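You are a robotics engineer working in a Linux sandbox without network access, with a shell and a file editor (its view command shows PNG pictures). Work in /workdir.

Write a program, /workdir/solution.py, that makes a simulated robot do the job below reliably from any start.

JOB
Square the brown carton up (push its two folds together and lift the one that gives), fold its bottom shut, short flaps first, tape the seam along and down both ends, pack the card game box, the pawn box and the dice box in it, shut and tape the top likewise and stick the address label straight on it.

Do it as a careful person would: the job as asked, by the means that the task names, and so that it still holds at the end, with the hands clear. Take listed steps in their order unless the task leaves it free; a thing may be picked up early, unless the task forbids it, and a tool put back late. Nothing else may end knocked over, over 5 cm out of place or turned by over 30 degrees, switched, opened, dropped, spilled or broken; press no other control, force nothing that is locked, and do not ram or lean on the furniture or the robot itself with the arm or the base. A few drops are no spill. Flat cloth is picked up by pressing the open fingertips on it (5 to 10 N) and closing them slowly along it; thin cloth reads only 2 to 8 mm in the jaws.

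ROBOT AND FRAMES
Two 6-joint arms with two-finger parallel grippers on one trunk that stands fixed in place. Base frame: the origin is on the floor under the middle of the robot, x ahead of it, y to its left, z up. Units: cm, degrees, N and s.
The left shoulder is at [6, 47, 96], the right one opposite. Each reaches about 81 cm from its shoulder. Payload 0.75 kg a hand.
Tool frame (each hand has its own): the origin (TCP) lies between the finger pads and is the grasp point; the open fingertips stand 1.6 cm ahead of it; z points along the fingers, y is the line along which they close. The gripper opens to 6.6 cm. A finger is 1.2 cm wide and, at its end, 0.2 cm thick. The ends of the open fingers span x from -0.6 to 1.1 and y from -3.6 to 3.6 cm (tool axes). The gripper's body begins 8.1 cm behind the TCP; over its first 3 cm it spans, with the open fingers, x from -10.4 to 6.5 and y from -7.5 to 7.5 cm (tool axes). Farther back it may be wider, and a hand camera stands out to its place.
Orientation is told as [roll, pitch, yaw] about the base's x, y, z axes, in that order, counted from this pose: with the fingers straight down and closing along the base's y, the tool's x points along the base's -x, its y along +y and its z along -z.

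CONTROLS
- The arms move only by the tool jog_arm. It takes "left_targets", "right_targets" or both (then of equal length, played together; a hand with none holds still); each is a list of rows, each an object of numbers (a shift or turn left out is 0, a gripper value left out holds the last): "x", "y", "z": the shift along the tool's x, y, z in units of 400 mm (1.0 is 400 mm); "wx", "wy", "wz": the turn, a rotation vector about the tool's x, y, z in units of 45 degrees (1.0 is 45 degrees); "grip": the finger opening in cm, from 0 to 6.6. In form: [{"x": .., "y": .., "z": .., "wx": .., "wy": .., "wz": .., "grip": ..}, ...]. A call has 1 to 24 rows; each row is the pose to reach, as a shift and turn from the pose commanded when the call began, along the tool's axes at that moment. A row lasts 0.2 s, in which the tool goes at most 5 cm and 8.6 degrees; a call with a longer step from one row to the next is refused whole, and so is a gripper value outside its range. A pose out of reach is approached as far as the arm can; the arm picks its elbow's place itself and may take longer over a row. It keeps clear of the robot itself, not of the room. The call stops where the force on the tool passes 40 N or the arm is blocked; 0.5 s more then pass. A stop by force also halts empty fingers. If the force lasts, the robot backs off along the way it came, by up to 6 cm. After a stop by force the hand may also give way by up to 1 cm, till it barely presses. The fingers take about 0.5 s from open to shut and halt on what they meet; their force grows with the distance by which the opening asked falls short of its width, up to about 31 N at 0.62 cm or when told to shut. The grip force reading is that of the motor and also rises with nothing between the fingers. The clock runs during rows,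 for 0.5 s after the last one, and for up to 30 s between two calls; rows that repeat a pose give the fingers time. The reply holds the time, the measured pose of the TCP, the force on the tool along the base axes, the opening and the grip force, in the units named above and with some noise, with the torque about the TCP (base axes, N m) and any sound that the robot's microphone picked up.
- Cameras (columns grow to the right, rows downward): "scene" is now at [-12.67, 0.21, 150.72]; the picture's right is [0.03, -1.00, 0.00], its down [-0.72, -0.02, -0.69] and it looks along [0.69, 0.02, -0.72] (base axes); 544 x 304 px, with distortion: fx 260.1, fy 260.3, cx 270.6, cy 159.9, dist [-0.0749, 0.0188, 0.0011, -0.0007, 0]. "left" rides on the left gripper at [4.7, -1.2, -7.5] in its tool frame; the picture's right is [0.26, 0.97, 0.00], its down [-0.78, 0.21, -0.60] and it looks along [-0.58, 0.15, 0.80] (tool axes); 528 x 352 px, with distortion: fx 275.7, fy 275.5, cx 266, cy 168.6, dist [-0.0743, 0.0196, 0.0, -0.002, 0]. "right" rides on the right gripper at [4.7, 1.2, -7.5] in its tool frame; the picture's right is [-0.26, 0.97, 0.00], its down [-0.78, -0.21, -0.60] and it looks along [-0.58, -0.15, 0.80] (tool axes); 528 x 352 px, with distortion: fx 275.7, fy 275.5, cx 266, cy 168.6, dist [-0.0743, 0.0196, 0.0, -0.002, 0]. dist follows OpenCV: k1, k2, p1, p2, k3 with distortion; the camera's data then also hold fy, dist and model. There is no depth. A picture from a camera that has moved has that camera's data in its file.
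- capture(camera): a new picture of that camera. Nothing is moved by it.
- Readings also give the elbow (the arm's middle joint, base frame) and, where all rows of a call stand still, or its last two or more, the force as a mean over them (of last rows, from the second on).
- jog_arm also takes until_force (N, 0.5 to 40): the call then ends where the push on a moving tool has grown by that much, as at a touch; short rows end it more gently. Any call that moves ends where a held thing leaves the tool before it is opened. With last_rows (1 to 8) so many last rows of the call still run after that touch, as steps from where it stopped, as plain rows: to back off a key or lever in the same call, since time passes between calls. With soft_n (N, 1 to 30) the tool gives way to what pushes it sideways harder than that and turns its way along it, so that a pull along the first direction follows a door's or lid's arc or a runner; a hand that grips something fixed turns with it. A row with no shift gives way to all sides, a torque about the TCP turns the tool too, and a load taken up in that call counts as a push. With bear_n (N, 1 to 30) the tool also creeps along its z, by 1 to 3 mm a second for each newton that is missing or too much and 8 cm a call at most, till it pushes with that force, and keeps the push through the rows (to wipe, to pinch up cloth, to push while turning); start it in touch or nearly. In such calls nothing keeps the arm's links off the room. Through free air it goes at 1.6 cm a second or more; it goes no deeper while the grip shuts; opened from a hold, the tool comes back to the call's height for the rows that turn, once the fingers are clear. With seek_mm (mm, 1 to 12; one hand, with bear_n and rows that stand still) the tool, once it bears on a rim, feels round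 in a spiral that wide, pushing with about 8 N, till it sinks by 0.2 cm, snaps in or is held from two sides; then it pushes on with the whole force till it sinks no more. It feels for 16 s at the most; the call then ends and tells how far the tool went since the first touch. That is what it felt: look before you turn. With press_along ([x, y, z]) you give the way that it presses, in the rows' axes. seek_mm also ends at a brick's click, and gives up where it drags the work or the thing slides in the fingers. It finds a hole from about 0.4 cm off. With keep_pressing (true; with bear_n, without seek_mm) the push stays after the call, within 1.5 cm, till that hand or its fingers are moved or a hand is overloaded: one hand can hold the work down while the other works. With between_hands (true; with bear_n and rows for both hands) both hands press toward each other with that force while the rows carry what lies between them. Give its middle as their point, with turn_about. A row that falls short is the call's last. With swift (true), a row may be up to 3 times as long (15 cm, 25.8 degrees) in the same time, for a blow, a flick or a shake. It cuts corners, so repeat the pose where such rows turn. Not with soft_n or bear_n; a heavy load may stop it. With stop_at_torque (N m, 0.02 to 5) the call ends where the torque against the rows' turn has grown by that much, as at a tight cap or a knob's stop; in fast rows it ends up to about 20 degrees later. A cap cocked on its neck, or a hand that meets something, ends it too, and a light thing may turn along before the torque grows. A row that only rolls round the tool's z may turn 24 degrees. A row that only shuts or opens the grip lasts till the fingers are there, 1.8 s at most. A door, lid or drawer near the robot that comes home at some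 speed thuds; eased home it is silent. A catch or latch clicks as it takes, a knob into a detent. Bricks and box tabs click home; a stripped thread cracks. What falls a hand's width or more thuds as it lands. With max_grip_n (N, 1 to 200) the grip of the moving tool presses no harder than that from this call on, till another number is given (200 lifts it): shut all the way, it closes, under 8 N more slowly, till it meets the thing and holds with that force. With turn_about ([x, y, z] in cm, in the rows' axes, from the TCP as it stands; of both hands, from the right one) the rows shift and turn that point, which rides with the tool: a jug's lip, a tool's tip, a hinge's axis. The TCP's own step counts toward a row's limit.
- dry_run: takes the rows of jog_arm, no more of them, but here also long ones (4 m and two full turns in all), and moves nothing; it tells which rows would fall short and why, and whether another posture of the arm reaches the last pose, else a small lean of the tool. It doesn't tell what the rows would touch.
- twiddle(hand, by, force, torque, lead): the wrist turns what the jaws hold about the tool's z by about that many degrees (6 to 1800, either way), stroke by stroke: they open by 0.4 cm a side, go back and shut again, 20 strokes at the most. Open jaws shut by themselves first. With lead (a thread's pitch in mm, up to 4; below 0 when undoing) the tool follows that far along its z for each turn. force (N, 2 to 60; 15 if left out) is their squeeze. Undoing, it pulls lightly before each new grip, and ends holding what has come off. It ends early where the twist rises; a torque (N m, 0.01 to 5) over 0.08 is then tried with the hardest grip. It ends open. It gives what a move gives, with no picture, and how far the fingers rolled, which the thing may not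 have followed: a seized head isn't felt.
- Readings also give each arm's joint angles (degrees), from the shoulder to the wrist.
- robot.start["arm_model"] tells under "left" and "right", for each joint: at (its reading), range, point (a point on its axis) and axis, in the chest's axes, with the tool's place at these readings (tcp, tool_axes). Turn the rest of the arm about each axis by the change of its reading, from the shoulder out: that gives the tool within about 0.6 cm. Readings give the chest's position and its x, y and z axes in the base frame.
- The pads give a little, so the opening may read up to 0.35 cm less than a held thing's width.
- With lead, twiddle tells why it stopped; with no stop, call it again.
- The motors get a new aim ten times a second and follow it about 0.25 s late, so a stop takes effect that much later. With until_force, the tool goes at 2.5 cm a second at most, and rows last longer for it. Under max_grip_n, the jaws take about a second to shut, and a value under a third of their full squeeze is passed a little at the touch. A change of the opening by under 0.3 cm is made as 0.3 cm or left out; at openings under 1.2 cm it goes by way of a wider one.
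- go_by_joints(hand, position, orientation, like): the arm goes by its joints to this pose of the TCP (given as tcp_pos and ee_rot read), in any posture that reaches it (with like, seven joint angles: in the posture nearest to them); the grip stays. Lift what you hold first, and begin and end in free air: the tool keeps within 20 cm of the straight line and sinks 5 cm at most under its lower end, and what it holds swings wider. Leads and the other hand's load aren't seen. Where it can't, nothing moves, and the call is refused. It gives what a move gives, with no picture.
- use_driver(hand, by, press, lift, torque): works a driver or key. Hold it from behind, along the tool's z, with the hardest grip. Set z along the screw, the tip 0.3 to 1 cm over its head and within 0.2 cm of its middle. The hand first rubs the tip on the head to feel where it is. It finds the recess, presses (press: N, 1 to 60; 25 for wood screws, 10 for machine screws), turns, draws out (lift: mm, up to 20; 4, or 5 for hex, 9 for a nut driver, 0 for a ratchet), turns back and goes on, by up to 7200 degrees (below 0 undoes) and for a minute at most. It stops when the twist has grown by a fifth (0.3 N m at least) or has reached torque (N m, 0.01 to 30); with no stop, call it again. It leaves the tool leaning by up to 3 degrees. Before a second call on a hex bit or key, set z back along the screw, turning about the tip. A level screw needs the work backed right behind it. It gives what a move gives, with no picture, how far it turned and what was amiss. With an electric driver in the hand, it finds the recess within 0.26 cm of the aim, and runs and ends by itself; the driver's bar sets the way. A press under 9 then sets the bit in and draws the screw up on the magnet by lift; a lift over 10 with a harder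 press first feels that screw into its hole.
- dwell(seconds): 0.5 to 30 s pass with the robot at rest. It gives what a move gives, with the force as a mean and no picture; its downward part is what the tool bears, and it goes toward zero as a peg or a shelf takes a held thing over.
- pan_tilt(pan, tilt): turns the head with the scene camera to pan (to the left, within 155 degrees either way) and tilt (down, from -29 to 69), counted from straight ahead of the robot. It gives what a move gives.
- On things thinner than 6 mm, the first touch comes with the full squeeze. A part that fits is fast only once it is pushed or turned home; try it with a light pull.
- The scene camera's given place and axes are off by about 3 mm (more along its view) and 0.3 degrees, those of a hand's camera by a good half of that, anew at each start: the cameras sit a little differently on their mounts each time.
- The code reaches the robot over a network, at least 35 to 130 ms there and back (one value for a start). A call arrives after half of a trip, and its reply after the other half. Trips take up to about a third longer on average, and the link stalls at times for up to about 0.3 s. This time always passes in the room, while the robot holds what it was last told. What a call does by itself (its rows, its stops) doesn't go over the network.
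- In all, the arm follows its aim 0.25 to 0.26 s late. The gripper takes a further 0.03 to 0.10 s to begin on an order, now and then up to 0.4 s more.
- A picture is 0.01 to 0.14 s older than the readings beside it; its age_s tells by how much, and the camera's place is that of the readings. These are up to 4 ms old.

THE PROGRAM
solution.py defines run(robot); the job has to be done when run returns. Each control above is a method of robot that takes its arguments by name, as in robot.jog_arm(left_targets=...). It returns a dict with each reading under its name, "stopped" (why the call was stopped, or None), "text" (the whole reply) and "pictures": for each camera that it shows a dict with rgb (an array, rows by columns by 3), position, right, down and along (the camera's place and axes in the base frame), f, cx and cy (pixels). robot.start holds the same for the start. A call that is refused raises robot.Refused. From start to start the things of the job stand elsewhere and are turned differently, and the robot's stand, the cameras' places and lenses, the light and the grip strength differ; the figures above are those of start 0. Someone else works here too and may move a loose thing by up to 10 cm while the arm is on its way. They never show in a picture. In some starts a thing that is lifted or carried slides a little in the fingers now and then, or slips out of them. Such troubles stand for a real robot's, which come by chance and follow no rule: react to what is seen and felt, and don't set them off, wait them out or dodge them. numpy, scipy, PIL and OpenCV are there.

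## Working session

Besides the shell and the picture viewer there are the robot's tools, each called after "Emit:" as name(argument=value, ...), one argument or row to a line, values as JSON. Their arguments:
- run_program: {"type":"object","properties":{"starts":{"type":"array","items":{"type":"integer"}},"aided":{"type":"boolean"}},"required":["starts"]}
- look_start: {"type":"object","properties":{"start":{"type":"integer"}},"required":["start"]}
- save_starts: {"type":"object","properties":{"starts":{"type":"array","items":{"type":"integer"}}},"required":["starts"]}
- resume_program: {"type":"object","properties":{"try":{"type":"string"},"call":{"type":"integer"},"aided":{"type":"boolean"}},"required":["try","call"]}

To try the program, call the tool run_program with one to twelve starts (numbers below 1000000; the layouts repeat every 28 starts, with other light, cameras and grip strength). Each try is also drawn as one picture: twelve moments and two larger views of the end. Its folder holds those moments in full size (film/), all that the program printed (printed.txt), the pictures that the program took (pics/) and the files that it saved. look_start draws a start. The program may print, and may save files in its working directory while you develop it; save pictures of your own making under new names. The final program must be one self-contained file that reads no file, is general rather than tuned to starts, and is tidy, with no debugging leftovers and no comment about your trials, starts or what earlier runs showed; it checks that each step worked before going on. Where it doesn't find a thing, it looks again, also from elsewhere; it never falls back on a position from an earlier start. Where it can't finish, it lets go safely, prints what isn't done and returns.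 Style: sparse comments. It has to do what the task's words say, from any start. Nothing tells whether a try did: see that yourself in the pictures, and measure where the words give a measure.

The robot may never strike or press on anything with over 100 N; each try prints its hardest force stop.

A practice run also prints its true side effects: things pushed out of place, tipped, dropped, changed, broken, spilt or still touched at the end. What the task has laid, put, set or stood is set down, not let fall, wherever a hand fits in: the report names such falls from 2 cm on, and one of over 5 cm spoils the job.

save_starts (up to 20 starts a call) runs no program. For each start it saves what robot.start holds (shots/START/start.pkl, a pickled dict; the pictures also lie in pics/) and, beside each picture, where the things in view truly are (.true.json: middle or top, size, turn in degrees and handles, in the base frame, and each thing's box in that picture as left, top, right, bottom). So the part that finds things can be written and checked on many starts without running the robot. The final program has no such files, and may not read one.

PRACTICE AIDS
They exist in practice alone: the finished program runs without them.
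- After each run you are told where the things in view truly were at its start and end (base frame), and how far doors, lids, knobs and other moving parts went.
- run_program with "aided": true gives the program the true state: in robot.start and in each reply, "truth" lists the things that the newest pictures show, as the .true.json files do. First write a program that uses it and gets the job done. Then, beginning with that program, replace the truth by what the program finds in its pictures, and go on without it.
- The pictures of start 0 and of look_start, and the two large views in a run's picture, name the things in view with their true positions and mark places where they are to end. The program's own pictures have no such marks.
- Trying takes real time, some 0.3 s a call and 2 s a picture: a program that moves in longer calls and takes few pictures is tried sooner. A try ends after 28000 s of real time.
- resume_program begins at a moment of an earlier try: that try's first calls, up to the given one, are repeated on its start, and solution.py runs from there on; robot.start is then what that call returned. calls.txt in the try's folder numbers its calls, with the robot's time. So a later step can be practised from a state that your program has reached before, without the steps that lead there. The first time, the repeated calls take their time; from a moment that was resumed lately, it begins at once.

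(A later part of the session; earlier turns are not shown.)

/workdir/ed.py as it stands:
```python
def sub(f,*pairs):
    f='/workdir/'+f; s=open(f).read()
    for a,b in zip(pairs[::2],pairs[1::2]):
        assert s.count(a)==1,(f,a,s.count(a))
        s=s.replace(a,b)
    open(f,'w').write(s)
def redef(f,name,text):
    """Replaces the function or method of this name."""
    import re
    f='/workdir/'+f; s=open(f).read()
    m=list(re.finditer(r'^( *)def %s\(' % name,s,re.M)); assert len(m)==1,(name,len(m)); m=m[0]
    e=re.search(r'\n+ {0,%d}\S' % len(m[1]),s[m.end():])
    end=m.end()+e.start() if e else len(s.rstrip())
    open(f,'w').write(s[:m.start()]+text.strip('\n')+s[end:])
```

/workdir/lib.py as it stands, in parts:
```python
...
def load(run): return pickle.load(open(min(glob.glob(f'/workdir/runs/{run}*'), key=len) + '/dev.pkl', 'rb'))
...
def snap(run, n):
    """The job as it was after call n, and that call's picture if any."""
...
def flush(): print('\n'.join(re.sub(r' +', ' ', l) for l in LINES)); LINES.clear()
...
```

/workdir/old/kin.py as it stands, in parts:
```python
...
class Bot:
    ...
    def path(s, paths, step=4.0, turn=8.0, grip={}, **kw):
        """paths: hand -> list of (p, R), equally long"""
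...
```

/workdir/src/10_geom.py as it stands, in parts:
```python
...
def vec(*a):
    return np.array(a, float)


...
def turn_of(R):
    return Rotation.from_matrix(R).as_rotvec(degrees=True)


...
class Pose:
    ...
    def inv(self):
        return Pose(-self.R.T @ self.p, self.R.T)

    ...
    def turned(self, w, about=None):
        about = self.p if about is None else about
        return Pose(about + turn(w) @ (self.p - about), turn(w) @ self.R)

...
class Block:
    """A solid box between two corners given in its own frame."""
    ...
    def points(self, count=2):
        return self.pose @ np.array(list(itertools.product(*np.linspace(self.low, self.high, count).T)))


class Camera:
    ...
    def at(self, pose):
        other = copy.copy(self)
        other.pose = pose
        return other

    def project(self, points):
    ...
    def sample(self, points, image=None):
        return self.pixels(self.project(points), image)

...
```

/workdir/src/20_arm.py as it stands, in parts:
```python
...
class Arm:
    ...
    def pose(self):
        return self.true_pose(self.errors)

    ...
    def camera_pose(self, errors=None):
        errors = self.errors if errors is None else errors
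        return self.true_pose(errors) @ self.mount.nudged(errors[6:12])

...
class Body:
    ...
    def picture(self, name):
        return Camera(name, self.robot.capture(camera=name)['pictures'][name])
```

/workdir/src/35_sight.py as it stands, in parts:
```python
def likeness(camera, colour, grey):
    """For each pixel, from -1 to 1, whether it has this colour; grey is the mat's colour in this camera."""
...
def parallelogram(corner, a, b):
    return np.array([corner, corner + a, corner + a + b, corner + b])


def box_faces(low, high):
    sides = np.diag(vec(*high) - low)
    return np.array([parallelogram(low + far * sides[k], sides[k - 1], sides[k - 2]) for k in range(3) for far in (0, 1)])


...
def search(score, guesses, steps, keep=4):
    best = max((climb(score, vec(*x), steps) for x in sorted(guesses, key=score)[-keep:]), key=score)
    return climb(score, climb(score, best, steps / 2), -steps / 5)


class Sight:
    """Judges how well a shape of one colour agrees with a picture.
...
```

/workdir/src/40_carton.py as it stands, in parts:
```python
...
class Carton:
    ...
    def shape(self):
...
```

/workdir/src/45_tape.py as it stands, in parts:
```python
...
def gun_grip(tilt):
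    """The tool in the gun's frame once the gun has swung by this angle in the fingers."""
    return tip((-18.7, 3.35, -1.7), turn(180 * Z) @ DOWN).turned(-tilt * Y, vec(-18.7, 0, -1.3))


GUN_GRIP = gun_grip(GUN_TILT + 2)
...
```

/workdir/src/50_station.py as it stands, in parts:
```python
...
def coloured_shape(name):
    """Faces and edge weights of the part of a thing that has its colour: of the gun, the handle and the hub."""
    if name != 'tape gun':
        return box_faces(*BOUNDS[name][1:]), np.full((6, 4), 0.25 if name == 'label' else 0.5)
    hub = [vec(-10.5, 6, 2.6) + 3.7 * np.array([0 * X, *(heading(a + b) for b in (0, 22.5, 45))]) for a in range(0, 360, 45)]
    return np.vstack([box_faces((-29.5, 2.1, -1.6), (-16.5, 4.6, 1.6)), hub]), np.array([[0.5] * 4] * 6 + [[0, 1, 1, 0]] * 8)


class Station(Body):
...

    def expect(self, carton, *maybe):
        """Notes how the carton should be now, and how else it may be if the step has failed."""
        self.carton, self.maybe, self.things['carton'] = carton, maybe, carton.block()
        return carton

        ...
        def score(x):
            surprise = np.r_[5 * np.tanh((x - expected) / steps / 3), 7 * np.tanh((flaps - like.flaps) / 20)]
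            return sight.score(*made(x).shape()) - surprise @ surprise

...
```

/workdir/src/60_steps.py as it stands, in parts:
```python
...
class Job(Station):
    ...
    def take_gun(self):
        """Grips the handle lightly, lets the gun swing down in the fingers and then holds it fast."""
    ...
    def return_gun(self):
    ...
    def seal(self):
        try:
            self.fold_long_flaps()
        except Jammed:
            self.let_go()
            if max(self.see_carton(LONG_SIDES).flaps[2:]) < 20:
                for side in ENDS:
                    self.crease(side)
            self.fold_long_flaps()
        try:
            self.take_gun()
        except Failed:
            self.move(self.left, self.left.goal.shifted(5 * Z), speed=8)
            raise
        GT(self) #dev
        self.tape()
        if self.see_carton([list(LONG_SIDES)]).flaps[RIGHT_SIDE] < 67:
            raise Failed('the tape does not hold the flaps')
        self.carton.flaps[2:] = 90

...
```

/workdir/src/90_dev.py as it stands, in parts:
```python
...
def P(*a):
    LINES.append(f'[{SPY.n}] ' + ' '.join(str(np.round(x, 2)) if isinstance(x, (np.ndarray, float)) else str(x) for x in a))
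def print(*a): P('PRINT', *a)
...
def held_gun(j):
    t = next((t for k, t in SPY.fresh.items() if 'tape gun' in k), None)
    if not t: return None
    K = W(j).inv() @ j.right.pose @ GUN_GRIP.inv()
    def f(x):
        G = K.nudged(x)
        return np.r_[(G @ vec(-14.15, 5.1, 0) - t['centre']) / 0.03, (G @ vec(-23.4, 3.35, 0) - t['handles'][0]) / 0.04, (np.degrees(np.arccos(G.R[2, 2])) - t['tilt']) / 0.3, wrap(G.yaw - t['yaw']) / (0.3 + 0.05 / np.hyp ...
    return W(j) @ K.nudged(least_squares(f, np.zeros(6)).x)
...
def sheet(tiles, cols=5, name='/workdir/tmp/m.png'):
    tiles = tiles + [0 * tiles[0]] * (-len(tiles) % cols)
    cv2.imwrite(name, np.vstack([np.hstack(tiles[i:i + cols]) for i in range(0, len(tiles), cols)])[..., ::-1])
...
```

Emit:
resume_program(
  try="089_start68",
  call=135,
  aided=true,
)

```text
start 68: the program ran to its end; ended at 263 s after 10 calls; force stops 0; side effects: swap carton back bottom is still touched; swap carton front bottom is still touched; swap gun is still touched; picture: runs/091_start68/film.png
truly, at the start (base frame, cm): brown carton middle [49.2, -1.8, 76.1], turned -100.0 degrees; card game box middle [39.0, 18.5, 77.0], turned 134.0 degrees; brown carton inside top [44.8, -1.1, 84.2], turned -100.0 degrees; pawn box middle [62.6, 11.6, 77.4], turned 72.0 degrees; dice box middle [42.9, 33.7, 76.9], turned 110.0 degrees; address label middle [64.7, 23.4, 83.4], turned -100.0 degrees; brown carton back bottom flap middle [37.4, -16.0, 77.0], turned to 0.0 degrees (shut 90.0, open 0.0); brown carton front bottom flap middle [40.2, -0.3, 76.1], turned to 0.0 degrees (shut 90.0, open 0.0); brown carton left bottom flap middle [41.1, 2.6, 76.7], turned to 0.0 degrees (shut 90.0, open 0.0);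 brown carton back wall middle [46.4, -17.6, 77.0], turned to 178.0 degrees (shut 90.0, open 0.0); packing board middle [49.8, -10.0, 75.4], turned -100.0 degrees; brown carton left wall middle [49.7, 1.1, 76.7], turned to 2.0 degrees (shut 90.0, open 0.0); brown carton back top flap middle [55.4, -19.1, 77.0], turned to 0.0 degrees (shut 90.0, open 0.0); brown carton front top flap middle [58.2, -3.4, 76.1], turned to 0.0 degrees (shut 90.0, open 0.0); brown carton left top flap middle [58.3, -0.4, 76.7], turned to 0.0 degrees (shut 90.0, open 0.0); label feeder middle [67.3, 22.9, 79.6], turned -100.0 degrees
truly, at the end (base frame, cm): brown carton middle [46.2, -7.7, 89.0], turned 147.0 degrees; card game box middle [39.0, 18.5, 77.0], turned 134.0 degrees; brown carton inside top [41.8, -14.6, 93.5], turned 147.0 degrees; pawn box middle [62.6, 11.6, 77.4], turned 72.0 degrees; dice box middle [42.9, 33.7, 76.9], turned 110.0 degrees; address label middle [64.7, 23.4, 83.4], turned -100.0 degrees; brown carton right bottom flap middle [36.1, -10.7, 93.3], turned to 96.2 degrees (shut 90.0, open 0.0); brown carton front bottom flap middle [44.0, -11.1, 94.1], turned to 90.4 degrees (shut 90.0, open 0.0); blue tape gun middle [60.0, -26.6, 103.2], turned 145.0 degrees; brown carton right wall middle [32.6, -8.7, 89.0], turned to 92.2 degrees (shut 90.0, open 0.0); brown carton back bottom flap middle [40.1, -18.4, 94.1], turned to 90.4 degrees (shut 90.0, open 0.0); brown carton back wall middle [37.9, -21.8, 89.0], turned to 87.8 degrees (shut 90.0, open 0.0); brown carton right top flap middle [32.7, -8.7, 80.3], turned to -0.0 degrees (shut 90.0, open 0.0); brown carton back top flap middle [37.9, -21.7, 79.9], turned to 1.3 degrees (shut 90.0, open 0.0); packing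 board middle [49.8, -10.1, 75.4], turned -100.0 degrees; carton leaflet middle [79.9, -24.5, 88.3], turned -99.0 degrees
truly, parts that move: brown carton back bottom flap turns from 90 (shut) to 0 (open) degrees: 0 at the start, -2.4 to 90.5 on the way, 90.4 at the end; brown carton front bottom flap turns from 90 (shut) to 0 (open) degrees: 0 at the start, 0 to 90.4 on the way, 90.4 at the end; brown carton left bottom flap turns from 90 (shut) to 0 (open) degrees: 0 at the start, 0 to 158.8 on the way, 96.5 at the end; brown carton back wall turns from 90 (shut) to 0 (open) degrees: 178 at the start, 45 to 178 on the way, 87.8 at the end; brown carton left wall turns from 90 (shut) to 0 (open) degrees: 2 at the start, 2 to 135 on the way, 92.2 at the end; brown carton back top flap turns from 90 (shut) to 0 (open) degrees: 0 at the start, -0.4 to 2.1 on the way, 1.3 at the end; brown carton front top flap turns from 90 (shut) to 0 (open) degrees: 0 at the start, -0.6 to 1.4 on the way, 0 at the end; brown carton left top flap turns from 90 (shut) to 0 (open) degrees: 0 at the start, 0 to 0 on the way, 0 at the end
```

Emit:
resume_program(
  try="089_start71",
  call=450,
  aided=true,
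)

```text
start 71: the program ran to its end; ended at 784 s after 10 calls; force stops 0; side effects: swap carton back top is still touched; swap carton front top is still touched; swap gun is still touched; picture: runs/092_start71/film.png
truly, at the start (base frame, cm): card game box middle [30.9, 13.9, 77.0], turned -77.0 degrees; brown carton inside top [39.8, -2.3, 84.2], turned -80.0 degrees; pawn box middle [39.7, 26.7, 77.4], turned -65.0 degrees; dice box middle [28.3, 30.5, 76.9], turned 56.0 degrees; address label middle [50.4, 27.4, 83.4], turned -80.0 degrees; label feeder middle [52.9, 27.9, 79.6], turned -80.0 degrees; brown carton left bottom flap middle [35.1, -0.1, 76.7], turned to 0.0 degrees (shut 90.0, open 0.0); brown carton front bottom flap middle [35.2, -3.1, 76.1], turned to 0.0 degrees (shut 90.0, open 0.0); brown carton back bottom flap middle [37.9, -18.9, 77.0], turned to 0.0 degrees (shut 90.0, open 0.0); brown carton left wall middle [43.7, 1.4, 76.7], turned to 2.0 degrees (shut 90.0, open 0.0); brown carton back wall middle [46.9, -17.3, 77.0], turned to 178.0 degrees (shut 90.0, open 0.0); packing board middle [47.5, -9.1, 75.4], turned -80.0 degrees; brown carton left top flap middle [52.3, 2.9, 76.7], turned to 0.0 degrees (shut 90.0, open 0.0); mug middle [75.3, 33.8, 79.8], turned 99.0 degrees; brown carton front top flap middle [53.2, 0.0, 76.1], turned to 0.0 degrees (shut 90.0, open 0.0); brown carton back top flap middle [55.9, -15.8, 77.0], turned to 0.0 degrees (shut 90.0, open 0.0)
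truly, at the end (base frame, cm): brown carton middle [38.3, -21.6, 81.1], turned 149.0 degrees; address label middle [50.4, 27.4, 83.4], turned -80.0 degrees; brown carton right top flap middle [36.5, -11.2, 85.4], turned to 96.4 degrees (shut 90.0, open 0.0); brown carton back top flap middle [45.1, -11.4, 86.2], turned to 90.4 degrees (shut 90.0, open 0.0); blue tape gun middle [61.8, -23.7, 95.7], turned -154.0 degrees; brown carton front top flap middle [40.4, -18.1, 86.2], turned to 90.5 degrees (shut 90.0, open 0.0); brown carton right wall middle [33.1, -9.0, 81.1], turned to 92.1 degrees (shut 90.0, open 0.0); brown carton back wall middle [47.2, -7.9, 81.1], turned to 87.9 degrees (shut 90.0, open 0.0); packing board middle [47.5, -9.1, 75.4], turned -80.0 degrees; carton leaflet middle [79.6, -11.2, 88.3], turned -78.0 degrees; label feeder middle [52.9, 27.9, 79.6], turned -80.0 degrees
truly, parts that move: brown carton left bottom flap turns from 90 (shut) to 0 (open) degrees: 0 at the start, 0 to 158.4 on the way, 89.7 at the end; brown carton front bottom flap turns from 90 (shut) to 0 (open) degrees: 0 at the start, 0 to 90.4 on the way, 90 at the end; brown carton back bottom flap turns from 90 (shut) to 0 (open) degrees: 0 at the start, -2.4 to 90.5 on the way, 90 at the end; brown carton left wall turns from 90 (shut) to 0 (open) degrees: 2 at the start, 2 to 135 on the way, 92.1 at the end; brown carton back wall turns from 90 (shut) to 0 (open) degrees: 178 at the start, 45 to 178 on the way, 87.9 at the end; brown carton left top flap turns from 90 (shut) to 0 (open) degrees: 0 at the start, 0 to 157.7 on the way, 95.8 at the end; brown carton front top flap turns from 90 (shut) to 0 (open) degrees: 0 at the start, -4.4 to 90.5 on the way, 90.5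 at the end; brown carton back top flap turns from 90 (shut) to 0 (open) degrees: 0 at the start, -2.1 to 90.4 on the way, 90.4 at the end
```

```bash
cd /workdir; for r in 090 091 092; do ./lg $r | head -4; done; ./pic 3 1 091:136 137 138 090:133 134 135 092:451 452 453
```

```text
ls: cannot access 'runs/*090': No such file or directory
grep: /log.txt: No such file or directory
ls: cannot access 'runs/*091': No such file or directory
grep: /log.txt: No such file or directory
ls: cannot access 'runs/*092': No such file or directory
grep: /log.txt: No such file or directory
```

View /workdir/tmp/m.png

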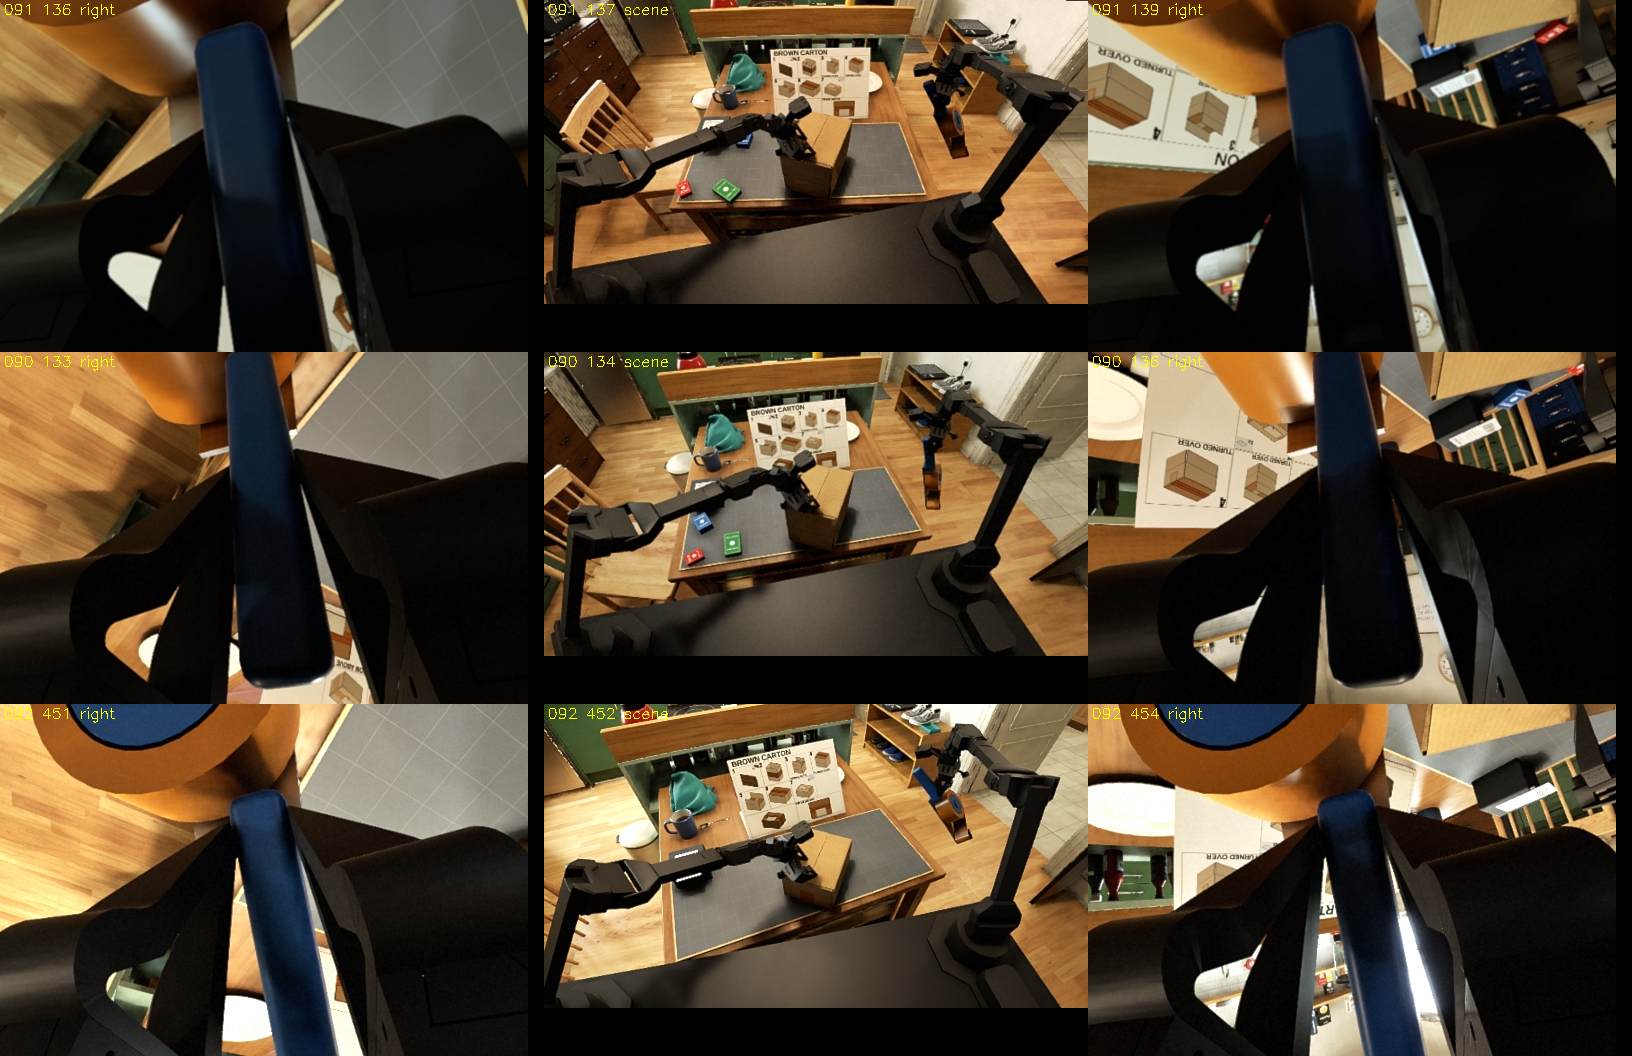

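```bash
cd /workdir && cat show.py | head -30; sed -n 120,188p src/90_dev.py | cut -c1-260; cat > tmp/f.py <<'EOF'
import sys; sys.path.insert(0,'/workdir')
from lib import *
tiles=[]
for run,ns in (('091',(136,139,143)),('090',(133,136,140)),('092',(451,454,458))):
    for n in ns:
        j,cam=snap(run,n); arm=j.right
        ev=likeness(cam,'blue',np.full(3,110.0))
        im=cam.image.clip(0,255).astype(np.uint8).copy()
        f=arm.pose@GUN_GRIP.inv()@coloured_shape('tape gun')[0][:6]
        for q in cam.project(f): cv2.polylines(im,[q.astype(np.int32)],True,(0,255,0))
        e=np.repeat(((ev+1)*127).astype(np.uint8)[...,None],3,2)
        if n!=ns[1]: tiles+= [cv2.resize(x,None,fx=.75,fy=.75) for x in (im,e)]
sheet(tiles,4)
EOF
python3 tmp/f.py
```

```text
from ev import *
R=pickle.load(open('/workdir/tmp/'+sys.argv[1]+'.pkl','rb'))
def show(rows,cols=8,size=140):
    tiles=[]
    for r in rows:
        c,j=get(r[0]); name=r[3]
        j.locate(c['cam'],name,j.things[name].pose if r[4].startswith('confirm') else None)
        q,s,(faces,w)=j.seen; uv=c['cam'].project(faces); m=uv.mean((0,1)); h=max(14,np.ptp(uv,axis=(0,1)).max()*0.8); k=size/2/h
        A=np.array([[k,0,size/2-k*m[0]],[0,k,size/2-k*m[1]]])
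        im=cv2.warpAffine(c['cam'].image.astype(np.uint8),A,(size,size)); e=cv2.warpAffine(np.repeat((127+127*s.coarse)[...,None],3,2).astype(np.uint8),A,(size,size))
        for f in uv: cv2.polylines(e,[np.int32(f@A[:,:2].T+A[:,2])],True,(255,0,255))
        cv2.putText(im,f'{r[1][:3]}_{r[1][9:]}:{r[2]} {q:.2f}',(1,10),0,0.36,(255,255,0)); tiles+=[im,e]
    sheet(tiles,cols)
def uniq(rows):
    seen=set(); return [r for r in rows if (r[1],r[3],r[4]) not in seen and not seen.add((r[1],r[3],r[4]))]
rows=uniq([r for r in R if r[4]=='absent' and r[6]>3])[:4]+uniq([r for r in R if r[4] in('scene','confirm','confirm_close') and (not r[6]<1.0 or r[7]>8)])+uniq(sorted([r for r in R if r[4] in('confirm','confirm_close') and r[6]<1],key=lambda r:r[5]))[:5]
for r in rows[:20]: print(r[1:5],np.round(r[5:],2))
show(rows[:20])
def W(job):
    t = SPY.truth['packing board']
    return job.board @ flat_pose(*t['centre'][:2], job.board.yaw + wrap(t['yaw'] + 90 - job.board.yaw, 180)).inv()
def CS(c): return f'{np.round(c.pose.p, 1)} yaw {c.pose.yaw:.1f} ' + (f'z {c.pose.R[:, 2]} ' if c.pose.R[2, 2] < 0.9997 else '') + f'th {c.angle:.1f} {np.round(c.flaps)}'
def TC(job, look=True):
    if look: job.picture('scene')
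    if not SPY.fresh: return job.carton
    try: c = true_carton(job, job.carton); P('  C', CS(c)); return c
    except Exception: P('  C?')
def true_box(job, name):
    t = SPY.truth[name]; return W(job) @ flat_pose(*t['centre'][:2], t['yaw'] + 90)
def true_gun(job):
    t = next((t for k, t in SPY.truth.items() if 'tape gun' in k), None)
    K = W(job) @ flat_pose(*t['centre'][:2], t['yaw'], 78.8) if t else job.board @ flat_pose(-0.5, -31.6, 10.4, 2.9)
    return K @ Pose((14.15, -5.1, 0))
def held_gun(j):
    t = next((t for k, t in SPY.fresh.items() if 'tape gun' in k), None)
    if not t: return None
    K = W(j).inv() @ j.right.pose @ GUN_GRIP.inv()
    def f(x):
        G = K.nudged(x)
        return np.r_[(G @ vec(-14.15, 5.1, 0) - t['centre']) / 0.03, (G @ vec(-23.4, 3.35, 0) - t['handles'][0]) / 0.04, (np.degrees(np.arccos(G.R[2, 2])) - t['tilt']) / 0.3, wrap(G.yaw - t['yaw']) / (0.3 + 0.05 / np.hypot(*G.R[:2, 0])), x[:3] / 3]
    return W(j) @ K.nudged(least_squares(f, np.zeros(6)).x)
def GT(j):
    G = held_gun(j)
    if G: d = GUN_GRIP @ j.right.pose.inv() @ G; P('  G roller', np.round(d.p, 1), 'turn', np.round(turn_of(d.R)), j.right.opening)
def true_pose(j, name):
    if name == 'tape gun': return true_gun(j)
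    p = true_box(j, 'address label' if name == 'label' else name); return p
def TP(j, name, pose):
    full = next((k for k in SPY.truth if name in k and 'feeder' not in k), None)
    if not pose: return P('  see', name, f'NONE q{j.seen[0]:.2f}')
    if not full: return P('  see', name, pose.p[:2], round(pose.yaw), f'q{j.seen[0]:.2f}')
    d = pose.minus(true_pose(j, name)); P('  see', name, f'q{j.seen[0]:.2f} err', np.round(d[3:5], 1), round(wrap(d[2], 180)), '' if full in SPY.fresh else '(old)')
def TROUBLE(j):
    import traceback; P('   at', *[f.name for f in traceback.extract_tb(sys.exc_info()[2])][1:]); j.picture('scene'); SPY.troubles = SPY.__dict__.get('troubles', 0) + 1
    if SPY.troubles > PATIENCE: raise RuntimeError('enough')
def TS(j, c, like, sides):
    SPY.cases.append((SPY.n, pack(like), sides))
    try:
        t = true_carton(j, like); d = (c or like).pose.minus(t.pose); e = f'err {np.round(d[3:5], 1)} {d[2]:.1f} th{(c or like).angle - t.angle:+.0f} {np.round((c or like).flaps - t.flaps)}'
    except Exception: e = ''
    P('  see', c and CS(c), f'q{j.seen[0]:.2f}', e)
    if e and HELP and (not c or np.abs(d[3:5]).max() > 1 or abs(d[2]) > 4 or np.abs(c.flaps - t.flaps).max() > 20): P('  TRUTH USED', CS(t)); return t
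    return c
def draw(seen, size=330, evidence=False):
    q, sight, shape = seen; cam = sight.camera
    if not shape: return cv2.resize(cam.image.astype(np.uint8), (size, size))
    uv = cam.project(shape[0]); c = (uv.max((0, 1)) + uv.min((0, 1))) / 2; k = size / (np.ptp(uv, axis=(0, 1)).max() * 1.25 + 10)
    im = cam.image
    if evidence: im = im * 0.4 + (cv2.resize(sight.evidence, im.shape[1::-1])[..., None] + 1) * 75
    im = cv2.warpAffine(im, np.c_[np.eye(2) * k, size / 2 - k * c], (size, size), flags=cv2.INTER_CUBIC).clip(0, 255).astype(np.uint8)
    for f, w in zip(*shape):
        for i in range(4):
            pts = np.linspace(f[i], f[(i + 1) % 4], 14)
            for p in cam.project(pts)[in_view(cam.pose.p, pts, shape[0]) & (w[i] > 0)]: cv2.circle(im, tuple(np.round((p - c) * k + size / 2).astype(int).tolist()), 1, (0, 255, 255), -1)
    cv2.putText(im, f'{q:.2f}', (3, 14), 0, 0.5, (255, 255, 0), 1); return im
def sheet(tiles, cols=5, name='/workdir/tmp/m.png'):
    tiles = tiles + [0 * tiles[0]] * (-len(tiles) % cols)
    cv2.imwrite(name, np.vstack([np.hstack(tiles[i:i + cols]) for i in range(0, len(tiles), cols)])[..., ::-1])
ROLL = []
def TR(s, push):
    G = held_gun(s.body)
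    if push.any() or SPY.last.get('heard'):
        p = s.top.inv() @ G.p if G else s.roller(); ROLL.append(f"({p[0]:.1f},{p[1]:.1f},{p[2]:.1f}){SPY.last.get('heard', '')[:1].upper()}")
def DROP(j, name): pass
def INSIDE(j):
    floor = flat_pose(*j.carton.pose.p[:2], j.carton.pose.yaw)
    P('  boxes', *[f"{n[0]} {np.round(floor.inv() @ W(j) @ SPY.fresh[n]['centre'], 1)} {wrap(SPY.fresh[n]['yaw'] + 90 - floor.yaw, 180):.0f}/{SPY.fresh[n]['tilt']}" for n in BOXES if n in SPY.fresh and n not in j.things])
```

View /workdir/tmp/m.png

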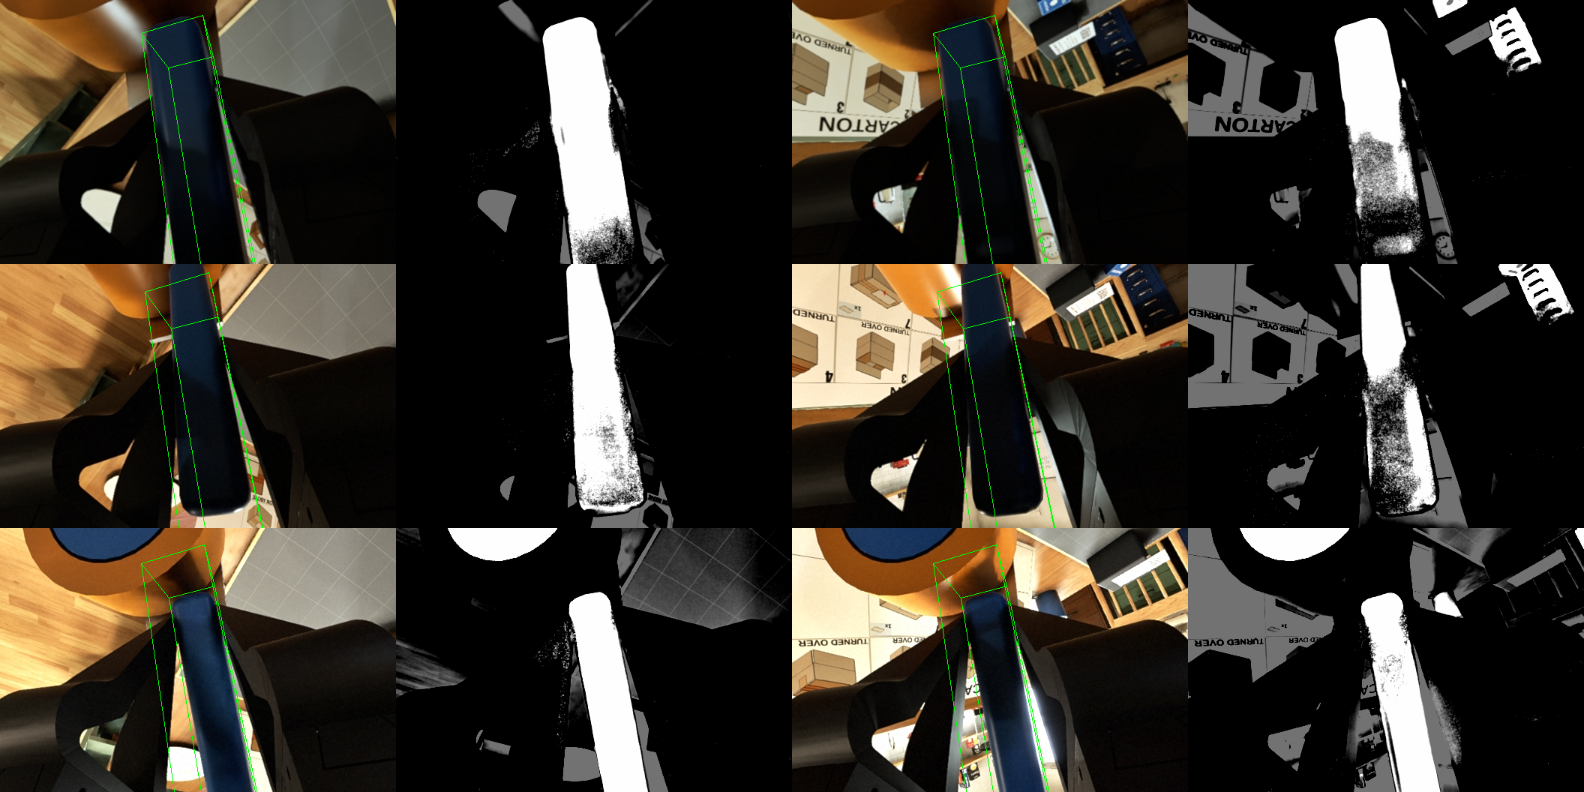

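```bash
cd /workdir && cat > tmp/f.py <<'EOF'
import sys; sys.path.insert(0,'/workdir')
from lib import *
import time
tiles=[]
def prism():
    # handle with chamfered corners
    ring=[(3.35+y,z) for y,z in ((-1.2,-1.2),(-0.8,-1.6),(0.8,-1.6),(1.2,-1.2),(1.2,1.2),(0.8,1.6),(-0.8,1.6),(-1.2,1.2))]
    return np.array([parallelogram(vec(-29.5,*a),13*X,vec(0,*b)-vec(0,*a)) for a,b in zip(ring,ring[1:]+ring[:1])])
for run,ns in (('091',(136,139,143)),('090',(133,136,140)),('092',(451,454,458))):
    for n in ns:
        j,cam=snap(run,n); arm=j.right
        G=held_gun(j); d=GUN_GRIP@arm.pose.inv()@G
        t0=time.time()
        s=Sight(cam,likeness(cam,'blue',np.full(3,110.0)),np.zeros(cam.image.shape[:2],bool))
        faces=box_faces((-29.4, 2.22, -1.4), (-16.6, 4.48, 1.4)); w=np.full((6,4),0.5)
        def sat(x): return Pose((x[0],x[3],x[1])).turned(Y*x[2],vec(-18.7,0,-1.3))
        x=search(lambda x: s.score(arm.pose@GUN_GRIP.inv()@sat(x)@faces,w), list(itertools.product((-1,0,1.5,3),(0,-1.3,-2.6),(-10,0,10,20),(0,))), vec(.5,.5,4,.1))
        print(run,n,'true',np.round(d@vec(-18.7,3.35,-1.3)-vec(-18.7,3.35,-1.3),1),np.round(turn_of(d.R)),np.round(d.p,1),'fit',np.round(x,1),np.round(sat(x).p,1),round(time.time()-t0,1))
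EOF
python3 tmp/f.py
```

```text
091 136 true [-0.1 -0.   0.2] [-0.  1. -0.] [-0.1 -0.1 -0.1] fit [ 1.2 -0.9  0.9  0.4] [ 1.2  0.4 -1.2] 0.6
091 139 true [0.1 0.  0.3] [-2.  1. -0.] [0.1 0.  0.2] fit [ 1.3 -1.   0.8  0.4] [ 1.3  0.4 -1.3] 0.7
091 143 true [0.  0.1 0.3] [1. 1. 0.] [ 0.   0.1 -0. ] fit [  1.7  -2.6 -23.5   0.7] [0.5 0.7 5.6] 0.6
090 133 true [ 3.8 -0.2 -3. ] [-2. 19. -0.] [ 3.2 -0.3 -8.9] fit [ 4.5 -2.3 16.8  0.1] [ 3.2  0.1 -8.9] 0.7
090 136 true [ 3.8 -0.1 -2.9] [-0. 18. -0.] [ 3.2 -0.2 -8.9] fit [  3.1  -4.4 -20.9   0.2] [2.7 0.2 3.6] 0.5
090 140 true [ 3.8 -0.2 -2.9] [-4. 18.  0.] [ 3.3 -0.2 -8.4] fit [  3.   -3.4 -12.9   0.1] [3.  0.1 1.4] 0.6
092 451 true [-0.4 -0.3 -2.5] [-2. -7. -1.] [-0.8 -0.4 -0. ] fit [ 0.4 -4.1 -3.2  0.2] [ 0.5  0.2 -3. ] 0.6
092 454 true [-0.3 -0.1 -2.5] [-0. -7. -0.] [-0.7 -0.3 -0.1] fit [ 1.  -4.7  1.9  0.2] [ 0.9  0.2 -5.4] 0.6
092 458 true [-0.3 -0.2 -2.5] [-3. -8. -1.] [-0.7 -0.3  0.2] fit [ 0.2 -4.1 -5.1  0.2] [ 0.4  0.2 -2.4] 0.6
```

```bash
cd /workdir && cat > tmp/f2.py <<'EOF'
import sys; sys.path.insert(0,'/workdir')
from lib import *
rows=[]
for r in sorted(glob.glob('runs/07[45]_start*')+glob.glob('runs/08[0379]_start*')):
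    run=os.path.basename(r); d=load(run); log=d['log']
    for k,e in enumerate(log):
        if e['fn'][-3:]==['take_gun','seize','grip']:
            out=[]
            for m in (0,2,5):
                try:
                    j,_=snap(run,e['n']+m); G=held_gun(j); g=gun_grip(0) if m==0 else GUN_GRIP; D=g@j.right.pose.inv()@G; p=vec(-18.7,3.35,-1.3)
                    out.append(np.r_[(D@p-p)[[0,2]],turn_of(D.R)[1]])
                except Exception as x: out.append(np.full(3,np.nan))
            rows.append((run,e['n'],e['right_gripper_force'],np.round(np.concatenate(out),1)))
A=np.array([np.r_[r[2],r[3]] for r in rows])
print(len(A),'median',np.nanmedian(A,0),'\nspread',np.nanpercentile(A,[3,97],axis=0))
for r in rows:
    if not np.abs(r[3]-np.nanmedian(A,0)[1:])[[0,1,3,4,6,7]].max()<0.8 or abs(r[3][8])>5: print(r)
EOF
python3 tmp/f2.py
```

```text
97 median [10.2  0.   0.2 -0.1 -0.2  0.3 -0.1 -0.1  0.3  1.1] 
spread [[ 9.3  -0.3   0.   -0.3  -0.5  -0.46 -2.91 -0.61 -2.9  -1.45]
 [12.31  0.5   0.4   0.2   0.52  0.6   1.25  1.25  0.6   4.87]]
('074_start19', 131, 9.6, array([ -0.1,   0.2,  -0.2,   3.4,  -5.3, -46.2,  10.7, -12.9, -45.2]))
('075_start34', 427, 10.5, array([ -0.3,   0.2,   0. ,   7.1, -10.6, -46.6,  15. , -18.7, -45.2]))
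('083_start47', 128, 10.1, array([-0.2,  0.2,  0. , -0.2,  0.3, -0.2,  3.8, -2.9, 18.5]))
('083_start47', 563, 10.1, array([ 0. ,  0.2,  0.2, -0. ,  0.3, -0.1,  0.9, -0.3,  6.6]))
('087_start56', 129, 9.6, array([ 0.8,  0.1, -0. ,  0.7,  0.5, -2.2,  0.2,  0. , -1.4]))
('089_start71', 445, 9.9, array([-0.4,  0. ,  0.1, -0.1, -3.1, -8.1, -0.8, -2.9,  5.4]))
```

```bash
cd /workdir && sed -n 95,203p src/10_geom.py
```

```text
        about = self.p if about is None else about
        return Pose(about + turn(w) @ (self.p - about), turn(w) @ self.R)

    def nudged(self, x):
        return Pose(self.p + x[3:6], turn(x[:3]) @ self.R)

    def minus(self, other):
        return np.r_[turn_of(self.R @ other.R.T), self.p - other.p]

    def toward(self, other, part):
        return self.nudged(other.minus(self) * part)

    @property
    def yaw(self):
        return np.degrees(np.arctan2(self.R[1, 0], self.R[0, 0]))


def flat_pose(x, y, yaw, z=TABLE):
    return Pose((x, y, z), turn(Z * yaw))


class Block:
    """A solid box between two corners given in its own frame."""

    def __init__(self, pose, low, high):
        self.pose, self.low, self.high = pose, vec(*low), vec(*high)

    def distance(self, points):
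        local = (points - self.pose.p) @ self.pose.R
        out = np.maximum(self.low - local, local - self.high)
        return np.linalg.norm(np.maximum(out, 0), axis=-1) + np.minimum(out.max(-1), 0)

    def points(self, count=2):
        return self.pose @ np.array(list(itertools.product(*np.linspace(self.low, self.high, count).T)))


class Camera:
    def __init__(self, name, picture):
        self.name, self.image = name, np.asarray(picture['rgb'], np.float32)
        axes = np.column_stack([picture[k] for k in ('right', 'down', 'along')])
        self.pose = Pose(picture['position'], Rotation.from_matrix(axes).as_matrix())
        self.f = vec(picture['f'], picture.get('fy', picture['f']))
        self.centre = vec(picture['cx'], picture['cy'])
        self.dist = np.array(picture.get('dist', np.zeros(5)), float)

    def at(self, pose):
        other = copy.copy(self)
        other.pose = pose
        return other

    def project(self, points):
        c = (points - self.pose.p) @ self.pose.R
        depth = np.maximum(c[..., 2], 1e-3)
        x, y = c[..., 0] / depth, c[..., 1] / depth
        k1, k2, p1, p2, k3 = self.dist
        r2 = np.minimum(x * x + y * y, 2.5)
        gain = 1 + r2 * (k1 + r2 * (k2 + r2 * k3))
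        u = x * gain + 2 * p1 * x * y + p2 * (r2 + 2 * x * x)
        v = y * gain + 2 * p2 * x * y + p1 * (r2 + 2 * y * y)
        return np.clip(np.stack([u, v], -1) * self.f + self.centre, -3000, 3000)

    def pixels(self, uv, image=None):
        """Values at these pixels; not a number outside the picture."""
        image = self.image if image is None else image
        uv = np.asarray(uv, np.float32)
        flat = uv.reshape(-1, 2)
        padded = np.resize(flat, (len(flat) // 1024 + 1, 1024, 2))
        out = cv2.remap(image, padded, None, cv2.INTER_LINEAR, borderMode=cv2.BORDER_CONSTANT,
                        borderValue=(np.nan,) * 4)
        return out.reshape(-1, *image.shape[2:])[:len(flat)].reshape(*uv.shape[:-1], *image.shape[2:])

    def sample(self, points, image=None):
        return self.pixels(self.project(points), image)

    def covered(self, solids):
        """The pixels of these convex solids, each given by its corners."""
        mask = np.zeros(self.image.shape[:2], np.uint8)
        for corners in solids:
            if ((corners - self.pose.p) @ self.pose.R[:, 2]).min() > 0.5:
                cv2.fillConvexPoly(mask, cv2.convexHull(np.round(self.project(corners)).astype(np.int32)), 1)
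        return mask > 0

    def across(self, points, tangents, reach, half=0.4):
        """Colour profiles across lines, in half pixels from their left to their right as seen."""
        uv = self.project(points)
        along = self.project(points + tangents * half) - uv
        normal = np.c_[-along[:, 1], along[:, 0]] / (np.linalg.norm(along, axis=1, keepdims=True) + 1e-9)
        steps = np.arange(-reach, reach + 0.01, 0.5)[None, :, None] * normal[:, None]
        profiles = sum(self.pixels((uv + k * along)[:, None] + steps) for k in (-1, -0.5, 0, 0.5, 1)) / 5
        return uv, normal, profiles


def peaks(response):
    """Offset (pixels from the middle) and height of each profile's best inner peak."""
    response = np.nan_to_num(response)
    rows, best = np.arange(len(response)), response.argmax(1)
    inner = np.clip(best, 1, response.shape[1] - 2)
    a, b, c = (response[rows, inner + k] for k in (-1, 0, 1))
    fine = np.clip(0.5 * (a - c) / (a - 2 * b + c - 1e-9), -0.5, 0.5)
    return (inner + fine - (response.shape[1] - 1) / 2) / 2, np.where(best == inner, b, 0)


def saturation(rgb):
    return (rgb.max(-1) - rgb.min(-1)) / (rgb.max(-1) + 5)


def tip(p, R, at=(0, 0, 1.6)):
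    """The tool pose that puts the fingertips, or another point of the tool, at p."""
    return Pose(np.asarray(p, float) - R @ np.asarray(at, float), R)
```

```bash
cd /workdir && python3 - <<'EOF'
from ed import *
sub('src/50_station.py', """    def expect(self, carton, *maybe):""", """    def gun_seated(self):
        \"\"\"Whether the held handle looks as wide as it does when it is deep between the fingers.\"\"\"
        camera = self.picture('right').at(self.right.camera_pose())
        band = Block(self.right.pose @ GUN_GRIP.inv(), (-19.5, 1.35, 1.3), (-17.5, 5.35, 1.3)).points(20)
        width = 4 * np.mean(camera.sample(band, likeness(camera, 'blue', 110)) > -0.3)
        P('  handle', width) #dev
        return width > 1.95

    def expect(self, carton, *maybe):""")
sub('src/60_steps.py', """            self.take_gun()
        except Failed:""", """            self.take_gun()
            if not self.gun_seated():
                self.return_gun()
                self.take_gun()
        except Failed:""")
EOF
cat > tmp/f.py <<'EOF'
import sys; sys.path.insert(0,'/workdir')
from lib import *
for run,ns in (('091',(136,139,143)),('090',(133,136,140)),('092',(451,454,458))):
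    for n in ns:
        j,cam=snap(run,n); j.picture=lambda name: cam; j.gun_seated()
flush()
EOF
python3 tmp/f.py; cat exp/full.py; cat final
```

```text
[136] handle 2.23
[139] handle 2.18
[143] handle 2.18
[133] handle 1.59
[136] handle 1.95
[140] handle 1.85
[451] handle 1.06
[454] handle 1.21
[458] handle 1.38
HELP = False; PATIENCE = 10
def experiment(j):
    for name, stage in j.stages().items(): stage()
    P('ALL DONE')
#!/bin/bash
# builds the self-contained solution
cd /workdir; cat src/[1-8]*.py | grep -v '#dev$' > solution.py; python3 -m py_compile solution.py; wc -l solution.py; cp solution.py old/final_$(date +%d_%H%M).py
```

```bash
cd /workdir
./mk exp/full.py | tail -3; ./dryall 3 12 | grep -v "^1[0-9][0-9] right\|finger finger fold_long" | grep -v "^== " | tail
```

```text
219 right tape gun 1.1 cam insist flip carry
```

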